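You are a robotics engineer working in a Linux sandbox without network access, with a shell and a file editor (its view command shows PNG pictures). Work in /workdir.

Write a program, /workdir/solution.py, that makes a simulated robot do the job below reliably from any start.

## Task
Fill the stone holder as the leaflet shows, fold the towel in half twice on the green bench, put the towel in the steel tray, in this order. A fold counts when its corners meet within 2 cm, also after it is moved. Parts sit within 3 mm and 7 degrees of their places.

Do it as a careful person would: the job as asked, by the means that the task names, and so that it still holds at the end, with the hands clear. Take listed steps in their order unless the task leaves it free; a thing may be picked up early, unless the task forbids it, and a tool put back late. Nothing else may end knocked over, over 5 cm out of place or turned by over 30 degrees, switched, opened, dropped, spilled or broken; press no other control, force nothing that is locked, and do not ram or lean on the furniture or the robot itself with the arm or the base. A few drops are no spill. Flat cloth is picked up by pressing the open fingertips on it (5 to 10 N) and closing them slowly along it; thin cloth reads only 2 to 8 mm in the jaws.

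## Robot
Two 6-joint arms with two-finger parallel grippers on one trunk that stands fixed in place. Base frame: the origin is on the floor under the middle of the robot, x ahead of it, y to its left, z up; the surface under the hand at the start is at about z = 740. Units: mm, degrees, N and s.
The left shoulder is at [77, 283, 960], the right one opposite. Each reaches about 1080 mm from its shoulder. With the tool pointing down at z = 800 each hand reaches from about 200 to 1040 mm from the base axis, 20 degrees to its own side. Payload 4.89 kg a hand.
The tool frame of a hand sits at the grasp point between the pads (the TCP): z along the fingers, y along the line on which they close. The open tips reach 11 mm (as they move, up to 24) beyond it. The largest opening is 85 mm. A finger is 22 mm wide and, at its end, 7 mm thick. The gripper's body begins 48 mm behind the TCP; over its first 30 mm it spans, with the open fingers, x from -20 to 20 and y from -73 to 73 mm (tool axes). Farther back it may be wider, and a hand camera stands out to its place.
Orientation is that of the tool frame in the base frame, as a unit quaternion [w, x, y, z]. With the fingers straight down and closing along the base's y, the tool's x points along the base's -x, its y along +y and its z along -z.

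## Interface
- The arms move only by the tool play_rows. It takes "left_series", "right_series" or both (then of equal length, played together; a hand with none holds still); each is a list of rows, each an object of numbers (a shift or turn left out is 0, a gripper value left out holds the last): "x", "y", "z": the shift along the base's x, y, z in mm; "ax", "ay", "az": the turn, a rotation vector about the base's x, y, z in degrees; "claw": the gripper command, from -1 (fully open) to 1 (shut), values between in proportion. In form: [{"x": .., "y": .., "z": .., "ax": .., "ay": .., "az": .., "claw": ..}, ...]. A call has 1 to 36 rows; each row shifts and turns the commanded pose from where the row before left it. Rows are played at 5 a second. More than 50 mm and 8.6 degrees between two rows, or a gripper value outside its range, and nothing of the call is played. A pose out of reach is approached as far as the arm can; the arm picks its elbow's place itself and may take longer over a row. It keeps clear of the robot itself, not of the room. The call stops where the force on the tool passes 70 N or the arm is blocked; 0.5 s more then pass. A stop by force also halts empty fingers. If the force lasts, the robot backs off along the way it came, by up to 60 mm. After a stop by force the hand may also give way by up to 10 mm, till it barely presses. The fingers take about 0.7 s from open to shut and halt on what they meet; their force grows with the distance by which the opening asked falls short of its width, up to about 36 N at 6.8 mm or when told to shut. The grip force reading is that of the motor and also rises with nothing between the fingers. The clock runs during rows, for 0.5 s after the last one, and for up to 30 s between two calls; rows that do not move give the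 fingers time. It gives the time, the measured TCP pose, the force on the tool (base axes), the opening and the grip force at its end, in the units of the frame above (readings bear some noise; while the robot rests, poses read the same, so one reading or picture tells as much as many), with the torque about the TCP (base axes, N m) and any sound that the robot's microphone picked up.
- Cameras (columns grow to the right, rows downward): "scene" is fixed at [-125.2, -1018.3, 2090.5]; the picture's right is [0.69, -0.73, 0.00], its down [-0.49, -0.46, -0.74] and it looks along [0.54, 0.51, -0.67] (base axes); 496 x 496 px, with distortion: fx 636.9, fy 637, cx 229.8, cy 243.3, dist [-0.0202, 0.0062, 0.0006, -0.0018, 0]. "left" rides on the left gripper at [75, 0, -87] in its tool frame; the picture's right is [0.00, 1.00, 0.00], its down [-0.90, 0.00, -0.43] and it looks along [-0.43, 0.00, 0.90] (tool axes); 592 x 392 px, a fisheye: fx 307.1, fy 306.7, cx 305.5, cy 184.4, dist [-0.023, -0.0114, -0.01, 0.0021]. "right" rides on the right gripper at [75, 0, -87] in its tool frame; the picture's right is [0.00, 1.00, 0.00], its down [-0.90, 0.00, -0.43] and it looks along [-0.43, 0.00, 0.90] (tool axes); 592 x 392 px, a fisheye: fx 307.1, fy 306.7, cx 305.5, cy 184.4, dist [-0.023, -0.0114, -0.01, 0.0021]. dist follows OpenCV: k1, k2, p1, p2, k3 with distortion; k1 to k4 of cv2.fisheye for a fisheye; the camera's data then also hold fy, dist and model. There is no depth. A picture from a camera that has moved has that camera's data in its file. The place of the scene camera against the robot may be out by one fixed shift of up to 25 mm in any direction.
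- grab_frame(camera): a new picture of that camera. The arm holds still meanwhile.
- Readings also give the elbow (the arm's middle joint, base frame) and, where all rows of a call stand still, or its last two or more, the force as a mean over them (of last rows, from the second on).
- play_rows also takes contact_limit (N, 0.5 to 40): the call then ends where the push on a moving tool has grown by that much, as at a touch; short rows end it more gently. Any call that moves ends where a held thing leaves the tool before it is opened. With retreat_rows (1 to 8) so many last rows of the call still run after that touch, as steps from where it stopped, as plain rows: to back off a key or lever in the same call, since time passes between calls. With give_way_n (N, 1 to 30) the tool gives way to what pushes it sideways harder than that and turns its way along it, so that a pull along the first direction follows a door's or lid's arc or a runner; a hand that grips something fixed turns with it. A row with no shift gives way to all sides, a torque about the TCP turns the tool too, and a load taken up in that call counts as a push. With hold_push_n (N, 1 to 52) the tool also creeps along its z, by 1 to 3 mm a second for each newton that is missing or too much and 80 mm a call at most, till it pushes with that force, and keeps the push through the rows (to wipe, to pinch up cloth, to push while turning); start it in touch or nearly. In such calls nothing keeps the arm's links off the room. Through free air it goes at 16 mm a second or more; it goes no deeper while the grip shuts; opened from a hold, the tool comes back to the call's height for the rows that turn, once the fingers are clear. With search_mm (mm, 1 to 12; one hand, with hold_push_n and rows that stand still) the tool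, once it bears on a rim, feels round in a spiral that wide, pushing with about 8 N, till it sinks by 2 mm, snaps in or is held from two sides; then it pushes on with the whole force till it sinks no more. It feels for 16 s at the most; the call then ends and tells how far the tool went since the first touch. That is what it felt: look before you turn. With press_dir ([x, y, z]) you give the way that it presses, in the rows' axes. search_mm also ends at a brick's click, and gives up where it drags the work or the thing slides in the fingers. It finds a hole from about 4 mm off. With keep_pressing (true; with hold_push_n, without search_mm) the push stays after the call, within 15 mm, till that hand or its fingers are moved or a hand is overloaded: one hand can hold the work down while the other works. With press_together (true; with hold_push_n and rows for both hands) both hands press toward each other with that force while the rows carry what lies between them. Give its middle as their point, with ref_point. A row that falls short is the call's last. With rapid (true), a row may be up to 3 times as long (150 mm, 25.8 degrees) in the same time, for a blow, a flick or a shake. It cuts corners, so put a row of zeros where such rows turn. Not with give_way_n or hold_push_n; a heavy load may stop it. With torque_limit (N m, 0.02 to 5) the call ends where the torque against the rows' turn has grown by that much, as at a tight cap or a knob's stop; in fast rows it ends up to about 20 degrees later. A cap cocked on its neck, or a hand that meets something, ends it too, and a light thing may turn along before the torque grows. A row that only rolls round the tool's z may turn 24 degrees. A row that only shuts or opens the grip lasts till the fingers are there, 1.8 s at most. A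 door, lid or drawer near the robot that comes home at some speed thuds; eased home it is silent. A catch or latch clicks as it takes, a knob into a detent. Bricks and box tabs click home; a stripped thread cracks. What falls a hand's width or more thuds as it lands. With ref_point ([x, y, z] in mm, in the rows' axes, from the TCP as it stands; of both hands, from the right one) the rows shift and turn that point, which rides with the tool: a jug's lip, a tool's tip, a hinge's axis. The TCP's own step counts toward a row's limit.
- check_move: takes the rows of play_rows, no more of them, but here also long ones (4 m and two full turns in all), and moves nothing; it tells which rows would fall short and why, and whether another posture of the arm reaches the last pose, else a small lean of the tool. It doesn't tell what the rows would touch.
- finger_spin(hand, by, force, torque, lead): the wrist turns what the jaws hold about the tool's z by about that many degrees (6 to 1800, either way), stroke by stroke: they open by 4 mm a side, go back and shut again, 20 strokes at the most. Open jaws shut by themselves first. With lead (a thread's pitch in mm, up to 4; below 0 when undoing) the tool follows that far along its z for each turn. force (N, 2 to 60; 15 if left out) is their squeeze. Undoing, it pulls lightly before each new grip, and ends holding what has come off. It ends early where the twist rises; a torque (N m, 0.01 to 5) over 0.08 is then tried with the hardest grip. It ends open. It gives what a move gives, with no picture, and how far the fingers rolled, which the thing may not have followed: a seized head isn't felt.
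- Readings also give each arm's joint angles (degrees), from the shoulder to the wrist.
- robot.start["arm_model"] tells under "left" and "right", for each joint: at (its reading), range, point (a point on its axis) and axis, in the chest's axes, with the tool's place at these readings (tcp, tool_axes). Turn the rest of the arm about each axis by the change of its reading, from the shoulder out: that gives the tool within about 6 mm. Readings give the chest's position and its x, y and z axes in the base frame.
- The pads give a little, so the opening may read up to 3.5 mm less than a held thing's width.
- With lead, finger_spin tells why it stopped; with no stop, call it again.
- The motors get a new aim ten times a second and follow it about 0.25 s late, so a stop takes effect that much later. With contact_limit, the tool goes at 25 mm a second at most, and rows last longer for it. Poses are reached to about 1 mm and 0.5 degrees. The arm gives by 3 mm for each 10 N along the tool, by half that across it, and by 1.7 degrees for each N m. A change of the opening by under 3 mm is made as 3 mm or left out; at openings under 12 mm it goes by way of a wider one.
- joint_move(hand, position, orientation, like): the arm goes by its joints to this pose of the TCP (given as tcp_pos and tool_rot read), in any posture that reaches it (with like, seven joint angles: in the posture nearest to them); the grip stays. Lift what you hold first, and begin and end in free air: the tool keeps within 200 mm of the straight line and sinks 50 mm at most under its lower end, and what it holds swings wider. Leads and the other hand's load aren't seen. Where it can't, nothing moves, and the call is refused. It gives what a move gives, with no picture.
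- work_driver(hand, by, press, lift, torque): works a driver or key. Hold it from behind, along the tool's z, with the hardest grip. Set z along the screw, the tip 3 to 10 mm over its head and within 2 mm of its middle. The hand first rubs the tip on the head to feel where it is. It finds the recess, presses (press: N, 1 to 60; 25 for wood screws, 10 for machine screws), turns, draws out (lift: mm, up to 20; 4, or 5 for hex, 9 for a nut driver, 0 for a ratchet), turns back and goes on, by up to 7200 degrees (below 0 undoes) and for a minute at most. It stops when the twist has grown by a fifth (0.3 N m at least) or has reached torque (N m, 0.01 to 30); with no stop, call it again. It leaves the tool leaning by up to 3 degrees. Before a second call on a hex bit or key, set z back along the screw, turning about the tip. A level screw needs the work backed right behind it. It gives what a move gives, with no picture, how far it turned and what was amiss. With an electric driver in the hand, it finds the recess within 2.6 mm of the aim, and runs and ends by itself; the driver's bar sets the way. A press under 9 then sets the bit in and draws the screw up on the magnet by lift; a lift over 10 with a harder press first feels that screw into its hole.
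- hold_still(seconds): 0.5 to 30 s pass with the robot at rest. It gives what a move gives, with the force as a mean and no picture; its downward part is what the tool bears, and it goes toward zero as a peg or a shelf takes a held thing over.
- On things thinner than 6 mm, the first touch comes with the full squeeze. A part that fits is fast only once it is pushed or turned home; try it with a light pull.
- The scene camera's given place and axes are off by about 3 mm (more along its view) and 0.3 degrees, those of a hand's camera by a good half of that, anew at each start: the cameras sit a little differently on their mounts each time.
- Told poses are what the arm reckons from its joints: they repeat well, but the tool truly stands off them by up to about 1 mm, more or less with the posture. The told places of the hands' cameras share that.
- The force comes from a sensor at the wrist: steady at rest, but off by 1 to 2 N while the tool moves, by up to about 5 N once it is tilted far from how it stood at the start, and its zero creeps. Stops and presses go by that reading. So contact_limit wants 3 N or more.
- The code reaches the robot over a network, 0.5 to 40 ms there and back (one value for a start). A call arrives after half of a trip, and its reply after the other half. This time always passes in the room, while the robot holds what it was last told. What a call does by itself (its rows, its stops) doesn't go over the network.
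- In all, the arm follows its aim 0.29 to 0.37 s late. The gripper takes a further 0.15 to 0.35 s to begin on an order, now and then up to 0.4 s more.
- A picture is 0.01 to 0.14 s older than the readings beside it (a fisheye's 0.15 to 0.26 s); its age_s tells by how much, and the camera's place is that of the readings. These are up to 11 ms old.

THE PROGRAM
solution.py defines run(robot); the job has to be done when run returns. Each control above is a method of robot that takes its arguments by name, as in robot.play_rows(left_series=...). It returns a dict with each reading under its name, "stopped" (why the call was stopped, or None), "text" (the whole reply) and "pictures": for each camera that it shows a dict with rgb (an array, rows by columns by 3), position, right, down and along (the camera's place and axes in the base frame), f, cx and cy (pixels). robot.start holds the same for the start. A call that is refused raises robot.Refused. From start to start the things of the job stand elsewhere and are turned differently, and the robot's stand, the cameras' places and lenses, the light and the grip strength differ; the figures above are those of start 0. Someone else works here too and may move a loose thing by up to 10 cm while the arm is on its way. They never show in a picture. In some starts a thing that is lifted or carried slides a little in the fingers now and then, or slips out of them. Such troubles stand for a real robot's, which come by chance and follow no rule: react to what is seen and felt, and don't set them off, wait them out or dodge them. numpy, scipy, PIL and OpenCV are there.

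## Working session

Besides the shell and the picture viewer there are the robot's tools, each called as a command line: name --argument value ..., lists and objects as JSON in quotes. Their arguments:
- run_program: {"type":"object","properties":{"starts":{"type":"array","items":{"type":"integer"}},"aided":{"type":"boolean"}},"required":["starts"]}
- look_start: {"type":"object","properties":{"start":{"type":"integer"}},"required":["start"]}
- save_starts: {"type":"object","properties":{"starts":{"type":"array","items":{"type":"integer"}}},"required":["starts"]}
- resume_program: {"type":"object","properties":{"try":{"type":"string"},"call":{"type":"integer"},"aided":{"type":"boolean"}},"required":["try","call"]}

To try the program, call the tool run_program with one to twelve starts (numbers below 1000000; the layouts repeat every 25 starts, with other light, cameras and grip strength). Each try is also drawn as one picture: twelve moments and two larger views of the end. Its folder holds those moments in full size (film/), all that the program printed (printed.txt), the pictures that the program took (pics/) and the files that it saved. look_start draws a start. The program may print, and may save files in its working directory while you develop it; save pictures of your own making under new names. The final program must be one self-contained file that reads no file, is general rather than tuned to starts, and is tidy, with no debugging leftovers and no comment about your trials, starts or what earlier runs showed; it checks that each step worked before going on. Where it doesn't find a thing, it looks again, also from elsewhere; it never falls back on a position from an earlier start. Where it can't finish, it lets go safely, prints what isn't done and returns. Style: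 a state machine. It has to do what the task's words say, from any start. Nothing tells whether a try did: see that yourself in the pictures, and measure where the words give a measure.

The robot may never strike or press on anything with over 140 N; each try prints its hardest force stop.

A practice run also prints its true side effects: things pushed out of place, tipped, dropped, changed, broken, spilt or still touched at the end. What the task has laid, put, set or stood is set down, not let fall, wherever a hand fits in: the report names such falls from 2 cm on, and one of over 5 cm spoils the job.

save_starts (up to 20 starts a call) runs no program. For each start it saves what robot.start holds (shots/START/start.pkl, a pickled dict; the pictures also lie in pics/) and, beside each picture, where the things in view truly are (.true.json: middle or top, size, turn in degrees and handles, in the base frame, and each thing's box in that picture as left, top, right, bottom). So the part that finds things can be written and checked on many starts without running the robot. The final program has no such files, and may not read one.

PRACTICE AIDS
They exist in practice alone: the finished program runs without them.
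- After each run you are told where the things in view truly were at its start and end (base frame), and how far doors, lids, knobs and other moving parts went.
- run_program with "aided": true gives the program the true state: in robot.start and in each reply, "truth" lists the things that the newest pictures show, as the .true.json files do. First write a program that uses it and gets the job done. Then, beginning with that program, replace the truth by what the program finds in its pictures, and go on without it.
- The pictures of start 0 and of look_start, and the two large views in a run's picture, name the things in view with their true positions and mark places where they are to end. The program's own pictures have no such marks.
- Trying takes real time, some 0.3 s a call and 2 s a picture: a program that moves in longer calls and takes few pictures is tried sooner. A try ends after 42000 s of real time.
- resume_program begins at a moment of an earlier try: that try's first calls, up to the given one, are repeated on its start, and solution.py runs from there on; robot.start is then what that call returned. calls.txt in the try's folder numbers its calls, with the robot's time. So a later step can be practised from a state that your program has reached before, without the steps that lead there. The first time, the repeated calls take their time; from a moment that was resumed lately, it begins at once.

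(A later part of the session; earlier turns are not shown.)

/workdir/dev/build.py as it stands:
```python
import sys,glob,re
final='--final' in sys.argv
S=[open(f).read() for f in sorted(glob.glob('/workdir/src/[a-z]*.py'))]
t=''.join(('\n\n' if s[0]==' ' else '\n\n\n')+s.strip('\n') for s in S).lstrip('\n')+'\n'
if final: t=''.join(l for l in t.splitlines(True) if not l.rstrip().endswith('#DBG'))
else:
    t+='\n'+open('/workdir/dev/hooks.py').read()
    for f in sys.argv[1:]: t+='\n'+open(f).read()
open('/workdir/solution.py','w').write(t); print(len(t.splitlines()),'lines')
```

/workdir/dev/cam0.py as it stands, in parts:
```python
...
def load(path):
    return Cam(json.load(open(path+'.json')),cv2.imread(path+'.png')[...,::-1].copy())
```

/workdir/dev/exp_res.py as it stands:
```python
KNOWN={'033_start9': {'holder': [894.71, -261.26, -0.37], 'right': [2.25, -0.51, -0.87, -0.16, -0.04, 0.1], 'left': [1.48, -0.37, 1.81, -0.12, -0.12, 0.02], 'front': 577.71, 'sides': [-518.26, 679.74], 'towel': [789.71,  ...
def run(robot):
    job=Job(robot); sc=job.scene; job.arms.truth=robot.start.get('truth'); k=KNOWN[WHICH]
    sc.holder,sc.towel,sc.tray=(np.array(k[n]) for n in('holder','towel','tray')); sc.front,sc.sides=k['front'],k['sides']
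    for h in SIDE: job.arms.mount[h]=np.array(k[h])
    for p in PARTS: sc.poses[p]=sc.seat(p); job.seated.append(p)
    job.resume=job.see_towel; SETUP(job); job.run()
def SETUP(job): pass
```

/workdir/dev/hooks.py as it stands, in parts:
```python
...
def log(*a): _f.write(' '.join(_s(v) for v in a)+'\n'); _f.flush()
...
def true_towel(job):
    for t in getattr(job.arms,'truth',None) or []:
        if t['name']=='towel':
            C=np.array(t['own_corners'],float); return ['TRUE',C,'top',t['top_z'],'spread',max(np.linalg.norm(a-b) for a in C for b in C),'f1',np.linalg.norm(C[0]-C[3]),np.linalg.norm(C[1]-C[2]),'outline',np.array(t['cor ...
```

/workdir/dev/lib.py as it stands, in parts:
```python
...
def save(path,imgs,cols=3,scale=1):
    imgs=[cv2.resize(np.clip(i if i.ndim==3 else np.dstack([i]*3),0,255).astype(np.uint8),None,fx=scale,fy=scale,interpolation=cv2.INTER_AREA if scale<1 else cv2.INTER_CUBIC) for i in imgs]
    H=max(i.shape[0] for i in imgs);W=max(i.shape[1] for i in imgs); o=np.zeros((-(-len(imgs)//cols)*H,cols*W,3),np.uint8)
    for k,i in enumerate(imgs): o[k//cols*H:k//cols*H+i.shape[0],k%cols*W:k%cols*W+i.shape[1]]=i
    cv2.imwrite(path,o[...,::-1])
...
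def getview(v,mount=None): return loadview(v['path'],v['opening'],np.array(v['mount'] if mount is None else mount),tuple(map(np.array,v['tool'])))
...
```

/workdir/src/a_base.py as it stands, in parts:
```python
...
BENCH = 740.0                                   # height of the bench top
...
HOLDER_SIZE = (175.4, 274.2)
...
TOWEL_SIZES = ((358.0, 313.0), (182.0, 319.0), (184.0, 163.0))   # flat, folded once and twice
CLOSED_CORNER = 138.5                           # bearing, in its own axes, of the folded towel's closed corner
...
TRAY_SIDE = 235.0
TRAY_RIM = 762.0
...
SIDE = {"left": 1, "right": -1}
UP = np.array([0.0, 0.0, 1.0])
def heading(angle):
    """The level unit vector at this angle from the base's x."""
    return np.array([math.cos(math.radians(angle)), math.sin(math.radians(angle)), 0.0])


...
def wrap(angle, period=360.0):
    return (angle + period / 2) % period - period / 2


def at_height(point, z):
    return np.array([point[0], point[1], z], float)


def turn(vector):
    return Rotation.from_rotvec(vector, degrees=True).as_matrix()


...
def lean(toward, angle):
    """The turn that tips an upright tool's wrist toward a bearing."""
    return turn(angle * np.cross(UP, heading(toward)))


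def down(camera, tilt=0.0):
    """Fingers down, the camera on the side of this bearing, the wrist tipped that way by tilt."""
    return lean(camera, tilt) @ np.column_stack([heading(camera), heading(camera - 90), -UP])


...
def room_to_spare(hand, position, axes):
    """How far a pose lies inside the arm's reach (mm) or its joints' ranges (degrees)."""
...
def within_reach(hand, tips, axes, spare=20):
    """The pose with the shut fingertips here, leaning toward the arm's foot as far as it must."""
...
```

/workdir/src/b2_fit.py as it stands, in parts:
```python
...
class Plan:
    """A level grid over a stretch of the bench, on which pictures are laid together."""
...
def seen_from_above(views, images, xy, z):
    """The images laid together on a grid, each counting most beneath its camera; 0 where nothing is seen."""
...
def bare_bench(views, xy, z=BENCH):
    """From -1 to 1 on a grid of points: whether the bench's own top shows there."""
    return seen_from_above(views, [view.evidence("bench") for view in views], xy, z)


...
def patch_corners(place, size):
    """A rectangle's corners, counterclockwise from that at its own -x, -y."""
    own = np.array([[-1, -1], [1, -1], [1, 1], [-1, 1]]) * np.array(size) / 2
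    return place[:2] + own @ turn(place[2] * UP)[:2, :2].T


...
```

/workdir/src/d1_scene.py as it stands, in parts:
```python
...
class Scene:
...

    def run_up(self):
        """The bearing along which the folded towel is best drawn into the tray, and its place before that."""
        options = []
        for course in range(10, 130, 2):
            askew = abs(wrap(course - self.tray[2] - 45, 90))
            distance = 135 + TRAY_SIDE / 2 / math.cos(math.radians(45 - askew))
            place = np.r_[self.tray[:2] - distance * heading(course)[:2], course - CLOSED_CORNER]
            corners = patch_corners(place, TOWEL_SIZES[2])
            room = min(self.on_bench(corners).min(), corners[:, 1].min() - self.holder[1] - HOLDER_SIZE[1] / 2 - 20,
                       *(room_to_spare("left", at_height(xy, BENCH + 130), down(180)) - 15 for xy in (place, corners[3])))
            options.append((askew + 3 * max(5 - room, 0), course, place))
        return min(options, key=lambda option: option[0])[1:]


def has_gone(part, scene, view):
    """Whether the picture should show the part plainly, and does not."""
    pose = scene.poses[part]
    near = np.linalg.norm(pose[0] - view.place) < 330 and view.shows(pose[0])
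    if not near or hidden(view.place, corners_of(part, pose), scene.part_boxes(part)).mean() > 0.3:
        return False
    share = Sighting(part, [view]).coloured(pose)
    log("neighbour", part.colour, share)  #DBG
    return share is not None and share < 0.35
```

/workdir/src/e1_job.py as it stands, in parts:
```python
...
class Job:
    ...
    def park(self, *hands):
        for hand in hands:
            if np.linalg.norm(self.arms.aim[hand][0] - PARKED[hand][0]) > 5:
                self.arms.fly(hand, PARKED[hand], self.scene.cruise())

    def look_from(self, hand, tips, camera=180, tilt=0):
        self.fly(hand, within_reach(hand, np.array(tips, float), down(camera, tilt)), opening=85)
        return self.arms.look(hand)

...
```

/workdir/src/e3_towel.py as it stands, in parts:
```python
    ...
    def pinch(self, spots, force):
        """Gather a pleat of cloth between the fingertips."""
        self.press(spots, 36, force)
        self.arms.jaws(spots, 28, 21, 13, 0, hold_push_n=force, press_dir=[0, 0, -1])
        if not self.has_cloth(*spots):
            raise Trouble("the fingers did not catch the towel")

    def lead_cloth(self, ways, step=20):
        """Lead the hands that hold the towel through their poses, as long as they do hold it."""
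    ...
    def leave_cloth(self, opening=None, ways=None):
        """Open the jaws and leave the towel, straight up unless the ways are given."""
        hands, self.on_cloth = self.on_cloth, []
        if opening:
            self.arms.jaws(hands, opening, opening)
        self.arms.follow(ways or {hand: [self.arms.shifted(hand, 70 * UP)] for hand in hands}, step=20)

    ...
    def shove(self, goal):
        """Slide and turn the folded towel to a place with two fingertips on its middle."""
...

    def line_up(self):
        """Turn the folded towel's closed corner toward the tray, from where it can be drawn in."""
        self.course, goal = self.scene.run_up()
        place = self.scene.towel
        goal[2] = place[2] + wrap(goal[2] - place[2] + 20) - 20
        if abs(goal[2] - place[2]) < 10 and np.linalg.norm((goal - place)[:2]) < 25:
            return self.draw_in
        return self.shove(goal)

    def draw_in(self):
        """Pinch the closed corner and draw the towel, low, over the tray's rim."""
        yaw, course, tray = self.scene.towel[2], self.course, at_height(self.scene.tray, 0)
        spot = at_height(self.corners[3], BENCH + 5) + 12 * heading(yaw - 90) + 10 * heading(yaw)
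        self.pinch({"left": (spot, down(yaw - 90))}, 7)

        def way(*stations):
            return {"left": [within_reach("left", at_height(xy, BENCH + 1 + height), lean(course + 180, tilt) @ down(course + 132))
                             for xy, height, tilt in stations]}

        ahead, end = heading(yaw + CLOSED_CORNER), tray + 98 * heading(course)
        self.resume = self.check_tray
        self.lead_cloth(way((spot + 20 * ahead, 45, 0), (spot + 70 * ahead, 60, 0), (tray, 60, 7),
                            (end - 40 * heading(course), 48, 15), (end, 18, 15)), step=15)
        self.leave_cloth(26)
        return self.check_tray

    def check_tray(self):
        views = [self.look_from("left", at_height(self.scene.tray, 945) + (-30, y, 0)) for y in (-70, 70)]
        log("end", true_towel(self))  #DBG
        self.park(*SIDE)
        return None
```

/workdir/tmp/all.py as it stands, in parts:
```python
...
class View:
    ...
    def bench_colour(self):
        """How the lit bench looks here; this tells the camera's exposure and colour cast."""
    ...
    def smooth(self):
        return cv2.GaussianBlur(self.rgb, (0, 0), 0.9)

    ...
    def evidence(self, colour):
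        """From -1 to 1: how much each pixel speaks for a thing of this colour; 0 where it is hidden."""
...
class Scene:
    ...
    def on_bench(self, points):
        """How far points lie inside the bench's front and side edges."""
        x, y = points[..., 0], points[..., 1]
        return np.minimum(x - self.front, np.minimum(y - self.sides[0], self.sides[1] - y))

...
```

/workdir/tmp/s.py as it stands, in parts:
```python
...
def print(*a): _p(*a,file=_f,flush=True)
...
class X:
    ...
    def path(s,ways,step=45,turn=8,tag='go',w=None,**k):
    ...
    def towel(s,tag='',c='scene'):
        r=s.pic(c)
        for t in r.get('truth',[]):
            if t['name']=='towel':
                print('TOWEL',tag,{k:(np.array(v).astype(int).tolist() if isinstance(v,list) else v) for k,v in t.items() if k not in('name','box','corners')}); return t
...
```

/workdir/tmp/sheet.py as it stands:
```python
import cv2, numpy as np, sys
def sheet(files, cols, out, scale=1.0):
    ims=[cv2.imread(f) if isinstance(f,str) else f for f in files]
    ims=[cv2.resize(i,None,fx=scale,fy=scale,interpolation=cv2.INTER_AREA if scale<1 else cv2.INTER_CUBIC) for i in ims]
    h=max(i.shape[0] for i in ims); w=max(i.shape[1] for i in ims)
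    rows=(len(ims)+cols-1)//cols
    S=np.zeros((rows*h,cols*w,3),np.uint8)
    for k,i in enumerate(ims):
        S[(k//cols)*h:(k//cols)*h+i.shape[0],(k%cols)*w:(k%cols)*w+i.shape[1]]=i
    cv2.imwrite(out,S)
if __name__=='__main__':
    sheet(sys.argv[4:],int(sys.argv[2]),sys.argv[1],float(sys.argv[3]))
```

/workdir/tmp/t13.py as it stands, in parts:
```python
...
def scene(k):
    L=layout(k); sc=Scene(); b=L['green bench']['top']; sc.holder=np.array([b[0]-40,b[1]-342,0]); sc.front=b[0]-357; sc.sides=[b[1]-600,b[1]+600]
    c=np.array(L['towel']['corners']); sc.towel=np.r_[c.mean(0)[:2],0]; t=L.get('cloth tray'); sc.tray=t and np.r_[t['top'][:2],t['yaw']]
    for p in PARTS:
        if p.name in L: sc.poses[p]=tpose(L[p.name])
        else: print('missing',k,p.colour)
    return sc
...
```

```bash
cd /workdir && cat tmp/t18.py; grep -n "def drag" -A45 dev/exp_r.py | head -90; cat dev/hooks.py; cat dev/tlog.sh; cat dev/mkres.py
```

```text
exec(open('/workdir/tmp/t13.py').read().split("if __n"+"ame__")[0])
for k in range(25):
    sc=scene(k); b,p=sc.run_up(); print(k,b,round(abs(wrap(b-sc.tray[2]-45,90))),(p[:2]-[sc.front,np.mean(sc.sides)]).round(),end='; ')
70:def drag(x,t,T,b,w=40,force=7,p=14,q=14,high=50,step=15,stop=86,last=0,tl=15,ax=90):
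71-    Q=np.array(t['corners'],float); F=np.array(t['own_corners']).mean(0)
72-    C=Q[np.argmax(np.linalg.norm(Q-F,axis=1))]; a=az(C-F); c=C+p*dv(a+132)+q*dv(a-138); c[2]=745
73-    R=cam(a+ax); h="left"
74-    x.go(h,c+[0,0,130],R,tag='',w=w); pinch(x,{h:(c,R)},w,force,last)
75-    e=T+dv(b)*stop
76-    def way(p,z,t): return fit(h,np.array([p[0],p[1],741+z]),lean(b+180,t)@cam(b+ax))
77-    x.path({h:[way(c+dv(a)*20,high*.75,0),way(c+dv(a)*70,high,0),way(T,high,tl*.5),way(e-dv(b)*40,high*.8,tl),way(e,18,tl)]},step=step,tag=''); x.towel('down3','left')
78-    x.play('',left_series=[dict(claw=claw(26))]+[{}]*3)
79-    x.path({h:[way(e,70,tl)]},step=20,tag='')
80-    x.go(h,T+[-20,0,170],tool(0,25),tag=''); return x.towel('end3','left')
import pickle as _pickle
_f=open('log.txt','w'); _V=[]; TAG=['']
def _s(a):
    if isinstance(a,dict): return ' '.join(f'{k}:{_s(v)}' for k,v in a.items())
    if isinstance(a,(list,tuple,np.ndarray)): return '['+' '.join(_s(v) for v in a)+']'
    if isinstance(a,(float,np.floating)): return f'{a:.2f}'.rstrip('0').rstrip('.')
    return str(a)
def log(*a): _f.write(' '.join(_s(v) for v in a)+'\n'); _f.flush()
def note_view(hand,tool,opening,truth,mount=None):
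    _V.append(dict(hand=hand,tool=(tool[0].tolist(),tool[1].tolist()),opening=opening,truth=truth,tag=TAG[0],mount=None if mount is None else list(map(float,mount))))
    log('VIEW',len(_V)-1,hand,TAG[0]); _pickle.dump(_V,open('views.pkl','wb'))
def true_error(job,pose):
    for t in getattr(job.arms,'truth',None) or []:
        if t['name']==job.part.name: return ['TRUE-est',np.array(t['centre'])-pose[0],'tilt',t['tilt']]
def true_towel(job):
    for t in getattr(job.arms,'truth',None) or []:
        if t['name']=='towel':
            C=np.array(t['own_corners'],float); return ['TRUE',C,'top',t['top_z'],'spread',max(np.linalg.norm(a-b) for a in C for b in C),'f1',np.linalg.norm(C[0]-C[3]),np.linalg.norm(C[1]-C[2]),'outline',np.array(t['corners'])[:,:2] if 'corners' in t else None]
# short towel log
awk '/STATE see_towel/{f=1} f' runs/$1/log.txt | grep -E "^(STATE [ftsdl][iuerh][rcano]|SETBACK|towel|overhang|far|end|outline|patch)|ROW|stopped|SHORT|press_dir" | grep -v "STATE see" | sed 's/\.[0-9][0-9]*//g; s/press_dir.*\]//' | cut -c1-${2:-260}
"""python3 dev/mkres.py RUN... : writes dev/exp_res.py that starts at see_towel with the scene of those runs (keyed by left hand x at resume)"""
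import sys,re,numpy as np
def nums(l): return [float(x) for x in re.findall(r'-?\d+\.?\d*',l)]
K={}
for r in sys.argv[1:]:
    L=open(f'/workdir/runs/{r}/log.txt').read().splitlines(); m=[nums(l) for l in L if l.startswith('measured')][-2:]; t=nums([l for l in L if l.startswith('things')][-1])
    K[r]=dict(holder=m[0][:3],right=m[0][4:10],left=m[1][4:10],front=t[0],sides=t[1:3],towel=t[3:6],tray=t[6:9])
open('/workdir/dev/exp_res.py','w').write(f'''KNOWN={K}
def run(robot):
    job=Job(robot); sc=job.scene; job.arms.truth=robot.start.get('truth'); k=KNOWN[WHICH]
    sc.holder,sc.towel,sc.tray=(np.array(k[n]) for n in('holder','towel','tray')); sc.front,sc.sides=k['front'],k['sides']
    for h in SIDE: job.arms.mount[h]=np.array(k[h])
    for p in PARTS: sc.poses[p]=sc.seat(p); job.seated.append(p)
    job.resume=job.see_towel; SETUP(job); job.run()
def SETUP(job): pass
''')
```

```bash
cd /workdir && cat dev/lib.py; sh dev/tlog.sh 035_start9 200 | head -60
```

```text
import sys,json,glob,os,pickle,numpy as np,cv2
sys.path.insert(0,'/workdir'); from dev.truth import layout
def log(*a,**k): pass
def note_view(*a): pass
TAG=['']; true_error=lambda *a:0
open('/workdir/tmp/all.py','w').write('\n'.join(open(f).read() for f in sorted(glob.glob('/workdir/src/[a-z]*.py')))); exec(compile(open('/workdir/tmp/all.py').read(),'/workdir/tmp/all.py','exec'))
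CAMAX=np.array([[0,1,0],[-.9025,0,-.4307],[-.4307,0,.9025]]).T
def loadview(path,opening=85,mount=np.zeros(6),tool=None):
    d=json.load(open(path+'.json')); d['rgb']=cv2.imread(path+'.png')[...,::-1]
    if tool is None:
        u,_,vt=np.linalg.svd(np.column_stack([d[k] for k in('right','down','along')])@CAMAX.T); R=u@vt; tool=(np.array(d['position'])-R@[75,0,-87],R)
    return View(d,tool,opening,mount)
def save(path,imgs,cols=3,scale=1):
    imgs=[cv2.resize(np.clip(i if i.ndim==3 else np.dstack([i]*3),0,255).astype(np.uint8),None,fx=scale,fy=scale,interpolation=cv2.INTER_AREA if scale<1 else cv2.INTER_CUBIC) for i in imgs]
    H=max(i.shape[0] for i in imgs);W=max(i.shape[1] for i in imgs); o=np.zeros((-(-len(imgs)//cols)*H,cols*W,3),np.uint8)
    for k,i in enumerate(imgs): o[k//cols*H:k//cols*H+i.shape[0],k%cols*W:k%cols*W+i.shape[1]]=i
    cv2.imwrite(path,o[...,::-1])
def outline(img,mask,c=(255,0,255)):
    img=img.copy(); m=mask.astype(np.uint8); img[cv2.dilate(m,np.ones((2,2)))!=m]=c; return img
def views(run,mount=True):
    V=pickle.load(open(f'/workdir/runs/{run}/views.pkl','rb')); P=[p[:-4] for p in sorted(glob.glob(f'/workdir/runs/{run}/pics/*.png'),key=lambda p:int(os.path.basename(p).split('_')[0])) if not os.path.basename(p).startswith('000')]
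    assert len(P)==len(V),(len(P),len(V)); T={}
    for v,p in zip(V,P):
        v['path']=p; T=dict(T); T.update({t['name']:t for t in v['truth'] or []}); v['T']=T
    return V
def getview(v,mount=None): return loadview(v['path'],v['opening'],np.array(v['mount'] if mount is None else mount),tuple(map(np.array,v['tool'])))
np.set_printoptions(precision=2,suppress=True,linewidth=200)
import time
def tpose(t): return np.array(t['centre'],float),turn(UP*(t['yaw']+90))
def err(part,pose,t):
    c,A=tpose(t); d=(pose[0]-c)@A; a=wrap(bearing(pose[1][:,0])-t['yaw']-90,180)*(not part.round); return np.r_[d,a,np.degrees(np.arccos(min(1,abs(pose[1][2,2]))))]
def draw(v,part,pose,r=50,s=4):
    c=v.project(pose[0]); x0,y0=np.clip((c-r).astype(int),0,[592-2*r,392-2*r]); im=cv2.resize(v.rgb[y0:y0+2*r,x0:x0+2*r],None,fx=s,fy=s,interpolation=cv2.INTER_CUBIC).clip(0,255).astype(np.uint8).copy()
    e=np.vstack([so.edges((v.place-pose[0])@pose[1]) for so in solids(part)])
    for p in v.project(placed(e,*pose)[:,0]): cv2.circle(im,tuple(((p-[x0,y0]+.5)*s).astype(int)),1,(255,0,255),-1)
    return im
patch [358 313] 0 [789 68 10]
outline 0 [2 1 1 2]
towel 0 [[635 -110] [989 -55] [940 250] [588 194]] [[788 69 8] [357 309]] [TRUE [[590 193 741] [638 -111 741] [989 -57 741] [940 250 742]] top 760 spread 470 f1 354 355 outline [[590 193] [638 -111] [
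STATE first_fold None
play left:[[767 196 764] 36 [-2 0 7]] right:[[808 -56 764] 36 [-1 1 4]] 6 hold_push_n:6    777
play left:[[768 196 765] 2 [0 -0 5]] right:[[809 -56 766] 2 [-1 0 5]] 6 hold_push_n:6    790
patch [182 319] 0 [730 78 0]
outline 1 [1 1 1 1]
towel 1 [[641 -80] [820 -79] [819 239] [640 239]] [[730 79 0] [179 319]] [TRUE [[819 239 741] [818 -78 741] [820 -81 743] [821 237 743]] top 749 spread 320 f1 3 4 outline [[642 239] [642 -80] [820 -81
overhang 579 [-240 -60]
STATE turn_strip None
play left:[[728 78 758] 70 [-0 0 3]] 6 hold_push_n:5    826
play left:[[719 51 758] 70 [0 0 3]] 18 hold_push_n:5    830
patch [182 319] 0 [719 52 93]
outline 1 [0 0 2 1]
towel 1 [[882 -27] [873 153] [555 134] [563 -44]] [[718 54 92] [180 319]] [TRUE [[557 132 736] [872 149 741] [874 152 743] [558 134 740]] top 746 spread 317 f1 4 4 outline [[558 134] [566 -44] [882 -2
overhang 580 [24 17]
STATE turn_strip None
play left:[[719 53 758] 70 [-0 0 3]] 6 hold_push_n:5    854
play left:[[721 51 758] 70 [-1 0 4]] 4 hold_push_n:5    856
patch [182 319] 0 [719 50 93]
outline 1 [1 1 1 2]
towel 1 [[884 -30] [874 150] [555 134] [564 -43]] [[719 52 92] [179 319]] [TRUE [[559 133 739] [874 146 742] [875 149 743] [561 135 742]] top 744 spread 316 f1 4 3 outline [[559 133] [566 -44] [885 -3
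overhang 580 [24 15]
STATE turn_strip None
play left:[[719 51 758] 70 [-0 0 2]] 6 hold_push_n:5    878
play left:[[720 49 758] 70 [-2 0 5]] 4 hold_push_n:5    879
patch [182 319] 0 [721 50 93]
outline 1 [1 1 1 2]
towel 1 [[884 -34] [877 146] [558 136] [564 -42]] [[721 51 91] [179 319]] [TRUE [[561 134 740] [876 143 741] [878 145 743] [563 136 743]] top 744 spread 317 f1 4 3 outline [[561 134] [565 -43] [884 -3
overhang 580 [21 15]
STATE second_fold None
far [[790 -30] [778 152]] [TRUE [[691 138 841] [777 149 741] [779 151 743] [692 139 843]] top 843 spread 133 f1 2 3 outline [[611 140] [617 -39] [789 -28] [779 151]]]
patch [184 163] 0 [707 59 91]
outline 2 [3 2 3 2]
towel 2 [[786 -29] [782 154] [624 147] [629 -33]] [[705 59 91] [182 157]] [TRUE [[777 152 746] [783 147 741] [785 149 743] [779 153 744]] top 755 spread 9 f1 3 3 outline [[629 146] [632 -34] [788 -29]
STATE line_up None
play left:[[706 59 762] 70 [-0 -0 -0]] 6 hold_push_n:5    952
play left:[[695 232 760] 69 [-0 -1 5]] 36 hold_push_n:5    959
patch [184 163] 0 [696 238 -111]
outline 2 [2 1 2 2]
towel 2 [[657 352] [588 184] [737 125] [805 291]] [[696 238 -112] [181 160]] [TRUE [[595 181 745] [592 188 741] [589 187 743] [593 182 744]] top 754 spread 8 f1 2 3 outline [[589 187] [732 126] [803 2
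STATE line_up None
STATE draw_in None
play left:[[789 286 779] 36 [-2 0 7]] 6 hold_push_n:7    984
play left:[[789 286 769] 0 [-0 0 4]] 6 hold_push_n:7    986
SETBACK the fingers did not catch the towel
patch [184 163] 0 [696 236 -115]
outline 2 [2 1 2 3]
towel 2 [[660 352] [583 185] [731 120] [803 284]] [[694 235 -114] [181 159]] [TRUE [[591 182 746] [588 190 741] [585 188 743] [589 183 744]] top 755 spread 9 f1 3 4 outline [[585 188] [726 122] [802 2
STATE line_up None
play left:[[694 236 763] 70 [-0 -0 -0]] 6 hold_push_n:5    1009
play left:[[695 231 759] 70 [-1 1 6]] 4 hold_push_n:5    1010
patch [184 163] 0 [694 232 -105]
outline 2 [2 1 1 4]
towel 2 [[644 343] [593 166] [748 123] [794 298]] [[695 233 -105] [181 159]] [TRUE [[602 164 746] [596 172 741] [594 170 743] [598 165 744]] top 755 spread 11 f1 4 3 outline [[594 170] [744 125] [794 
STATE line_up None
STATE draw_in None
play left:[[780 292 779] 36 [-3 -0 6]] 6 hold_push_n:7    1031
play left:[[780 291 768] 0 [-1 -0 5]] 6 hold_push_n:7    1033
```

```bash
cd /workdir && export OMP_NUM_THREADS=1 && head -20 tmp/t13.py && cat > tmp/t19.py <<'E'
exec(open('/workdir/tmp/t13.py').read().split("if __n"+"ame__")[0])
def gap(sc,pts):
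    loc=(pts-sc.tray[:2])@turn(sc.tray[2]*UP)[:2,:2]
    return np.linalg.norm(np.maximum(np.abs(loc)-TRAY_SIDE/2,0),axis=-1)
for k in range(25):
    sc=scene(k); best=[]
    for course in range(0,140,2):
        askew=abs(wrap(course-sc.tray[2]-45,90))
        for distance in range(250,400,4):
            place=np.r_[sc.tray[:2]-distance*heading(course)[:2],course-CLOSED_CORNER]
            c=patch_corners(place,TOWEL_SIZES[2])
            if gap(sc,c[3])>=35: break
        on=sc.on_bench(c).min(); hol=c[:,1].min()-sc.holder[1]-HOLDER_SIZE[1]/2
        r1=room_to_spare('left',at_height(place,BENCH+130),down(180)); r2=room_to_spare('left',at_height(c[3],BENCH+130),down(180))
        room=min(on+10,hol-15,r1-15,r2-15)
        best.append((askew+3*max(-room,0),course,round(askew),distance,round(on),round(hol),round(r1),round(r2)))
    print(k,round(sc.front),(sc.tray[:2]-[sc.front,np.mean(sc.sides)]).round(),round((sc.tray[2]+45)%90),min(best)[1:])
E
python3 tmp/t19.py
```

```text
exec(open('/workdir/dev/lib.py').read())
def scene(k):
    L=layout(k); sc=Scene(); b=L['green bench']['top']; sc.holder=np.array([b[0]-40,b[1]-342,0]); sc.front=b[0]-357; sc.sides=[b[1]-600,b[1]+600]
    c=np.array(L['towel']['corners']); sc.towel=np.r_[c.mean(0)[:2],0]; t=L.get('cloth tray'); sc.tray=t and np.r_[t['top'][:2],t['yaw']]
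    for p in PARTS:
        if p.name in L: sc.poses[p]=tpose(L[p.name])
        else: print('missing',k,p.colour)
    return sc
def doit(sc,p):
    out=''
    for n in range(5):
        g,tg=sc.pocket_grasp(p,sc.poses[p]),None
        if g is None: g,tg=sc.detour(p)
        goal=tg or sc.seat(p,g,20); start=tool_at(sc.poses[p],g.hold); way=sc.low_way(p,g,start,tool_at(goal,g.hold))
        hi=max(corners_of(p,part_at(w,g.hold))[:,2].min() for w in way)-740
        out+=f"{g.hand[0]}{'' if g.opening-g.width>10 else 'n'}{len(way)}^{hi:.0f} "
        if tg is None: sc.poses[p]=sc.seat(p); return out
        sc.poses[p]=tg
    return out+'STUCK'
if __name__=='__main__':
0 628 [344. 316.] 45 (44, 1, 326, 21, 196, 189, 128)
1 578 [324. 368.] 57 (56, 1, 326, 49, 201, 208, 169)
2 578 [291. 311.] 54 (54, 0, 326, 9, 153, 205, 180)
3 578 [335. 351.] 66 (66, 0, 326, 97, 146, 116, 109)
4 578 [333. 339.] 58 (58, 0, 326, 65, 163, 135, 120)
5 628 [288. 322.] 53 (52, 1, 326, 0, 173, 218, 169)
6 628 [306. 344.] 67 (66, 1, 326, 68, 139, 131, 109)
7 578 [235. 366.] 18 (106, 2, 326, 203, 139, 22, 85)
8 578 [298. 345.] 32 (44, 12, 306, -11, 239, 240, 191)
9 578 [343. 316.] 27 (36, 9, 314, -11, 229, 268, 191)
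10 578 [367. 307.] 41 (40, 1, 326, 23, 199, 230, 164)
11 578 [337. 382.] 33 (40, 7, 318, -1, 279, 245, 182)
12 578 [303. 367.] 58 (58, 0, 326, 35, 191, 216, 183)
13 578 [349. 357.] 51 (50, 1, 326, 56, 218, 174, 137)
14 578 [336. 325.] 37 (40, 3, 326, -8, 217, 280, 206)
15 578 [348. 374.] 25 (36, 11, 310, -2, 289, 247, 175)
16 628 [279. 366.] 51 (52, 1, 326, -9, 217, 206, 166)
17 628 [291. 309.] 35 (46, 11, 310, -10, 195, 199, 151)
18 578 [348. 334.] 22 (34, 12, 306, -8, 258, 238, 167)
19 578 [351. 326.] 72 (72, 0, 326, 139, 104, 35, 49)
20 578 [318. 351.] 46 (46, 0, 326, 6, 226, 242, 192)
21 578 [328. 382.] 62 (62, 0, 326, 74, 191, 176, 148)
22 578 [265. 307.] 40 (52, 12, 306, -10, 174, 208, 185)
23 578 [308. 371.] 33 (44, 11, 310, -3, 262, 293, 219)
24 628 [305. 361.] 76 (76, 0, 326, 111, 130, 46, 58)
```

```bash
cd /workdir && export OMP_NUM_THREADS=1 && python3 - <<'E'
import re
s=open('src/d1_scene.py').read()
a=s.index("    def run_up(self):"); b=s.index("def has_gone")
s=s[:a]+'''    def from_tray(self, point):
        """How far a point lies outside the tray."""
        own = (point[:2] - self.tray[:2]) @ turn(self.tray[2] * UP)[:2, :2]
        return np.linalg.norm(np.maximum(np.abs(own) - TRAY_SIDE / 2, 0))

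    def askew(self, course):
        """The angle between a course and the nearest of the tray's diagonals."""
        return wrap(course - self.tray[2] - 45, 90)

    def run_up(self):
        """The best place for the folded towel before it is drawn into the tray, closed corner first."""
        options = []
        for course in range(10, 130, 2):
            places = (np.r_[self.tray[:2] - distance * heading(course)[:2], course - CLOSED_CORNER]
                      for distance in itertools.count(250, 4))
            place = next(place for place in places if self.from_tray(patch_corners(place, TOWEL_SIZES[2])[3]) > 36)
            corners = patch_corners(place, TOWEL_SIZES[2])
            reach = min(room_to_spare("left", at_height(xy, BENCH + 130), down(180)) for xy in (place, corners[3]))
            room = min(self.on_bench(corners).min() + 8, reach - 15,
                       corners[:, 1].min() - self.holder[1] - HOLDER_SIZE[1] / 2 - 20)
            options.append((abs(self.askew(course)) + 3 * max(-room, 0), course, place))
        return min(options, key=lambda option: option[0])[2]


'''+s[b:]
open('src/d1_scene.py','w').write(s)
s=open('src/e3_towel.py').read()
a=s.index("    def line_up(self):"); b=s.index("    def check_tray")
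s=s[:a]+'''    def line_up(self):
        """Turn the folded towel's closed corner toward the tray, from where it can be drawn in."""
        scene, place = self.scene, self.scene.towel
        self.measure_tray()
        goal = scene.run_up()
        goal[2] = place[2] + wrap(goal[2] - place[2] + 20) - 20
        log("line_up", scene.tray, goal, scene.from_tray(self.corners[3]))  #DBG
        near = abs(goal[2] - place[2]) < 10 and np.linalg.norm((goal - place)[:2]) < 25
        return self.draw_in if near and scene.from_tray(self.corners[3]) > 26 else self.shove(goal)

    def measure_tray(self):
        views = [self.look_from("left", at_height(self.scene.tray, 975) + (-20, y, 0)) for y in (-70, 70)]
        return views

    def draw_in(self):
        """Pinch the closed corner and draw the towel, low, over the tray's rim and along its diagonal."""
        scene = self.scene
        yaw, tray = scene.towel[2], at_height(scene.tray, 0)
        course = yaw + CLOSED_CORNER
        diagonal = course - scene.askew(course)
        spot = at_height(self.corners[3], BENCH + 5) + 12 * heading(yaw - 90) + 10 * heading(yaw)
        self.pinch({"left": (spot, down(yaw - 90))}, 7)
        stations = [(spot + ahead * heading(course), height, course, 0) for ahead, height in ((20, 45), (70, 60))]
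        stations += [(tray + ahead * heading(diagonal), height, diagonal, tilt)
                     for ahead, height, tilt in ((-30, 60, 6), (58, 48, 15), (98, 18, 15))]
        self.resume = self.check_tray
        self.lead_cloth({"left": [within_reach("left", at_height(xy, BENCH + 1 + height), lean(way + 180, tilt) @ down(way + 132))
                                  for xy, height, way, tilt in stations]}, step=15)
        self.leave_cloth(26)
        return self.check_tray

'''+s[b:]
s=s[:s.index("    def check_tray")]+'''    def check_tray(self):
        views = self.measure_tray()
        log("end", true_towel(self))  #DBG
        self.park(*SIDE)
        return None
'''
open('src/e3_towel.py','w').write(s)
E
grep -n "STATE line_up" -B1 -A3 runs/035_start9/log.txt | head -8 | cut -c1-200; awk '$0~/play_rows|grab|hold/' runs/035_start9/calls.txt | sed -n '1,3p' | cut -c1-200; grep -n " 95[0-9]\.\| 94[5-9]\." runs/035_start9/calls.txt | cut -c1-100; cat tmp/which.py
```

```text
126-towel 2 [[786.73 -29.15] [782.69 154.74] [624.92 147.98] [629.4 -33.64]] [[705.93 59.98 91.66] [182.81 157.65]] [TRUE [[777 152 746] [783 147 741] [785 149 743] [779 153 744]] top 755 spread 9.27 
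127:STATE line_up None
128-play left:[[705.7 59.4 876.2] 70.3 [-0.4 -0.7 -0.3]] 13    948.2
129-play left:[[706.1 59.1 816.5] 70.3 [-0.6 -0.7 -0.1]] 2    949.2
130-play left:[[705.8 59.4 775.1] 70.3 [-0.3 -0.5 0.2]] 2    950.2
--
145-towel 2 [[657.33 352.75] [588 184.13] [737.41 125.17] [805.16 291.69]] [[696.98 238.43 -112.12] [181.05 160.28]] [TRUE [[595 181 745] [592 188 741] [589 187 743] [593 182 744]] top 754 spread 8.72
146:STATE line_up None
1 2.5 s play_rows
2 3.7 s play_rows
3 4.7 s hold_still
631:631 948.2 s play_rows
632:632 949.2 s play_rows
633:633 950.2 s play_rows
634:634 952.1 s play_rows
635:635 959.9 s play_rows
WHICH='033_start9'
```

```bash
cd /workdir && export OMP_NUM_THREADS=1 && cat > tmp/which.py <<'E'
WHICH='033_start9'
def SETUP(job):
    job.folds=2; job.scene.towel=np.array([706,60,91.66])
E
python3 dev/build.py dev/exp_res.py tmp/which.py && python3 -c "import solution" && echo ok
```

```text
1802 lines
ok
```

resume_program --try "035_start9" --call 630 --aided true

```text
start 9: the program ran to its end; ended at 1027 s after 57 calls; force stops 0; side effects: none; picture: runs/036_start9/film.png
truly, at the start (base frame, mm): coarse water stone middle [713.0, -118.0, 765.0], turned -87.0 degrees; medium water stone middle [693.0, -272.0, 765.0], turned -89.0 degrees; fine water stone middle [794.0, -236.0, 765.0], turned -2.0 degrees; leather strop middle [675.0, -326.0, 763.0], turned -99.0 degrees; long slip stone middle [802.0, -458.0, 762.0], turned 29.0 degrees; short slip stone middle [656.0, -405.0, 762.0], turned -129.0 degrees; rubbing stone middle [692.0, 378.0, 767.0], turned 66.0 degrees; polishing bar middle [641.0, 458.0, 770.0], turned -93.0 degrees; honing oil flask middle [732.0, 297.0, 790.0], turned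 45.0 degrees; towel middle [789.0, 68.0, 742.0], its own corners [[590.0, 193.0, 741.0], [637.0, -111.0, 742.0], [989.0, -57.0, 741.0], [940.0, 250.0, 742.0]], 96% lying open; green bench top [935.0, 80.0, 740.0], turned -90.0 degrees; cloth tray top [921.0, 396.0, 744.0], turned -108.0 degrees
truly, at the end (base frame, mm): coarse water stone middle [896.0, -151.0, 773.0], turned -90.0 degrees; medium water stone middle [896.0, -200.0, 773.0], turned -91.0 degrees; fine water stone middle [896.0, -244.0, 773.0], turned -90.0 degrees; leather strop middle [895.0, -286.0, 771.0], turned -90.0 degrees; long slip stone middle [933.0, -325.0, 770.0], turned 90.0 degrees; short slip stone middle [846.0, -325.0, 770.0], turned -90.0 degrees; rubbing stone middle [837.0, -369.0, 775.0], turned 89.0 degrees; polishing bar middle [892.0, -369.0, 778.0], turned -91.0 degrees; honing oil flask middle [950.0, -371.0, 798.0], turned 11.0 degrees; towel middle [917.0, 404.0, 748.0], its own corners [[819.0, 362.0, 750.0], [807.0, 357.0, 745.0], [805.0, 359.0, 747.0], [812.0, 365.0, 748.0]], 26% lying open; green bench top [935.0, 80.0, 740.0], turned -90.0 degrees; cloth tray top [921.0, 396.0, 744.0], turned -108.0 degrees; wax tin middle [780.0, -800.0, 752.0], turned -90.0 degrees
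```

```bash
cd /workdir && sh dev/tlog.sh 036_start9 330; grep line_up runs/036_start9/log.txt | grep -v VIEW | cut -c1-150; ls runs/036_start9/pics | tail -4; python3 tmp/sheet.py tmp/s.png 2 1 $(ls runs/036_start9/pics/*.png | tail -4)
```

```text
patch [184 163] 0 [706 60 91]
outline 2 [3 2 3 2]
towel 2 [[786 -28] [782 154] [624 148] [629 -33]] [[705 60 91] [182 157]] [TRUE [[777 152 746] [783 147 741] [785 149 743] [779 153 744]] top 755 spread 9 f1 3 3 outline [[629 146] [632 -34] [788 -29] [785 149]]]
STATE line_up None
play left:[[706 59 764] 70 [-0 0 0]] 6 hold_push_n:5    967
play left:[[677 203 759] 70 [0 -2 6]] 36 hold_push_n:5    974
patch [184 163] 0 [679 211 -103]
outline 2 [1 1 2 2]
towel 2 [[625 321] [577 145] [731 103] [779 277]] [[678 212 -105] [181 159]] [TRUE [[583 143 745] [579 150 741] [577 148 743] [581 144 744]] top 755 spread 9 f1 2 3 outline [[577 148] [727 105] [776 277] [625 320]]]
STATE line_up None
STATE draw_in None
play left:[[765 270 768] 36 [-1 -0 7]] 6 hold_push_n:7    1001
play left:[[765 270 767] 4 [-0 -1 7]] 6 hold_push_n:7    1009
end [TRUE [[819 362 750] [807 357 745] [805 359 747] [812 365 748]] top 768 spread 14 f1 7 3 outline [[805 359] [947 292] [1025 451] [882 520]]]
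STATE line_up None
line_up [921.71 396.74 72] [677.43 205.88 -100.5] 382.93
STATE line_up None
line_up [921.71 396.74 72] [677.43 205.88 -100.5] 39.68
742_left.json
742_left.png
745_left.json
745_left.png
```

View /workdir/tmp/s.png

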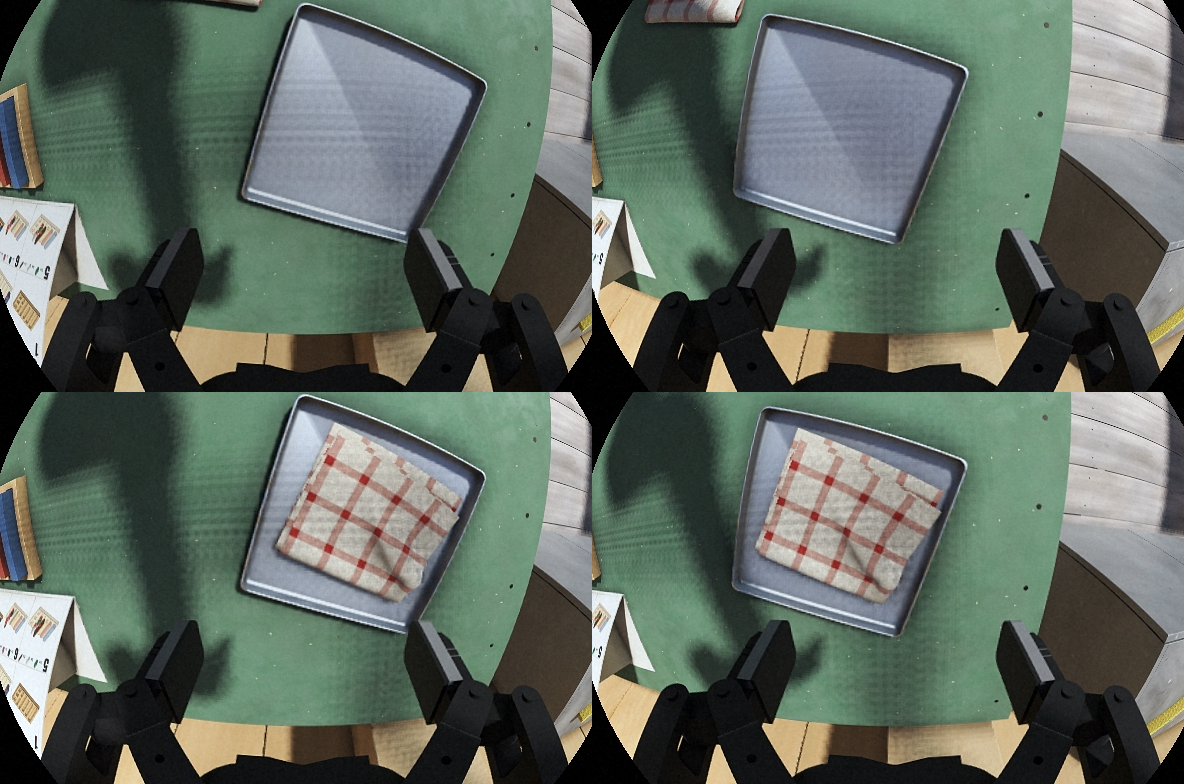

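```bash
cd /workdir && export OMP_NUM_THREADS=1 && cat > tmp/t20.py <<'E'
exec(open('/workdir/dev/lib.py').read())
import pickle
run='036_start9'
V=pickle.load(open(f'/workdir/runs/{run}/views.pkl','rb')); P=[p[:-4] for p in sorted(glob.glob(f'/workdir/runs/{run}/pics/*.png'),key=lambda p:int(os.path.basename(p).split('_')[0]))][-len(V):]
for v,p in zip(V,P): v['path']=p
tray=np.array([921.7,396.7,72]); plan=Plan(tray[:2]-220,tray[:2]+220); ims=[]
for vs in (V[-4:-2],V[-2:]):
    vs=[getview(v) for v in vs]
    bare=bare_bench(vs,plan.xy,TRAY_RIM-6)
    red=seen_from_above(vs,[v.evidence('red') for v in vs],plan.xy,750)
    warm=seen_from_above(vs,[np.log((v.smooth[...,0]+10)/(v.smooth[...,1]+10)/(v.bench_colour()[0]/v.bench_colour()[1])*112/145) for v in vs],plan.xy,750)
    ims+=[(bare+1)*127,(red+1)*127,(warm>.15)*255.]
    print(np.percentile(warm[80:140,80:140],[5,25,50,75,95]))
save('tmp/s.png',ims,3,1.3)
E
python3 tmp/t20.py
```

```text
[-0.03 -0.03 -0.03 -0.02 -0.02]
[0.03 0.04 0.08 0.22 0.48]
```

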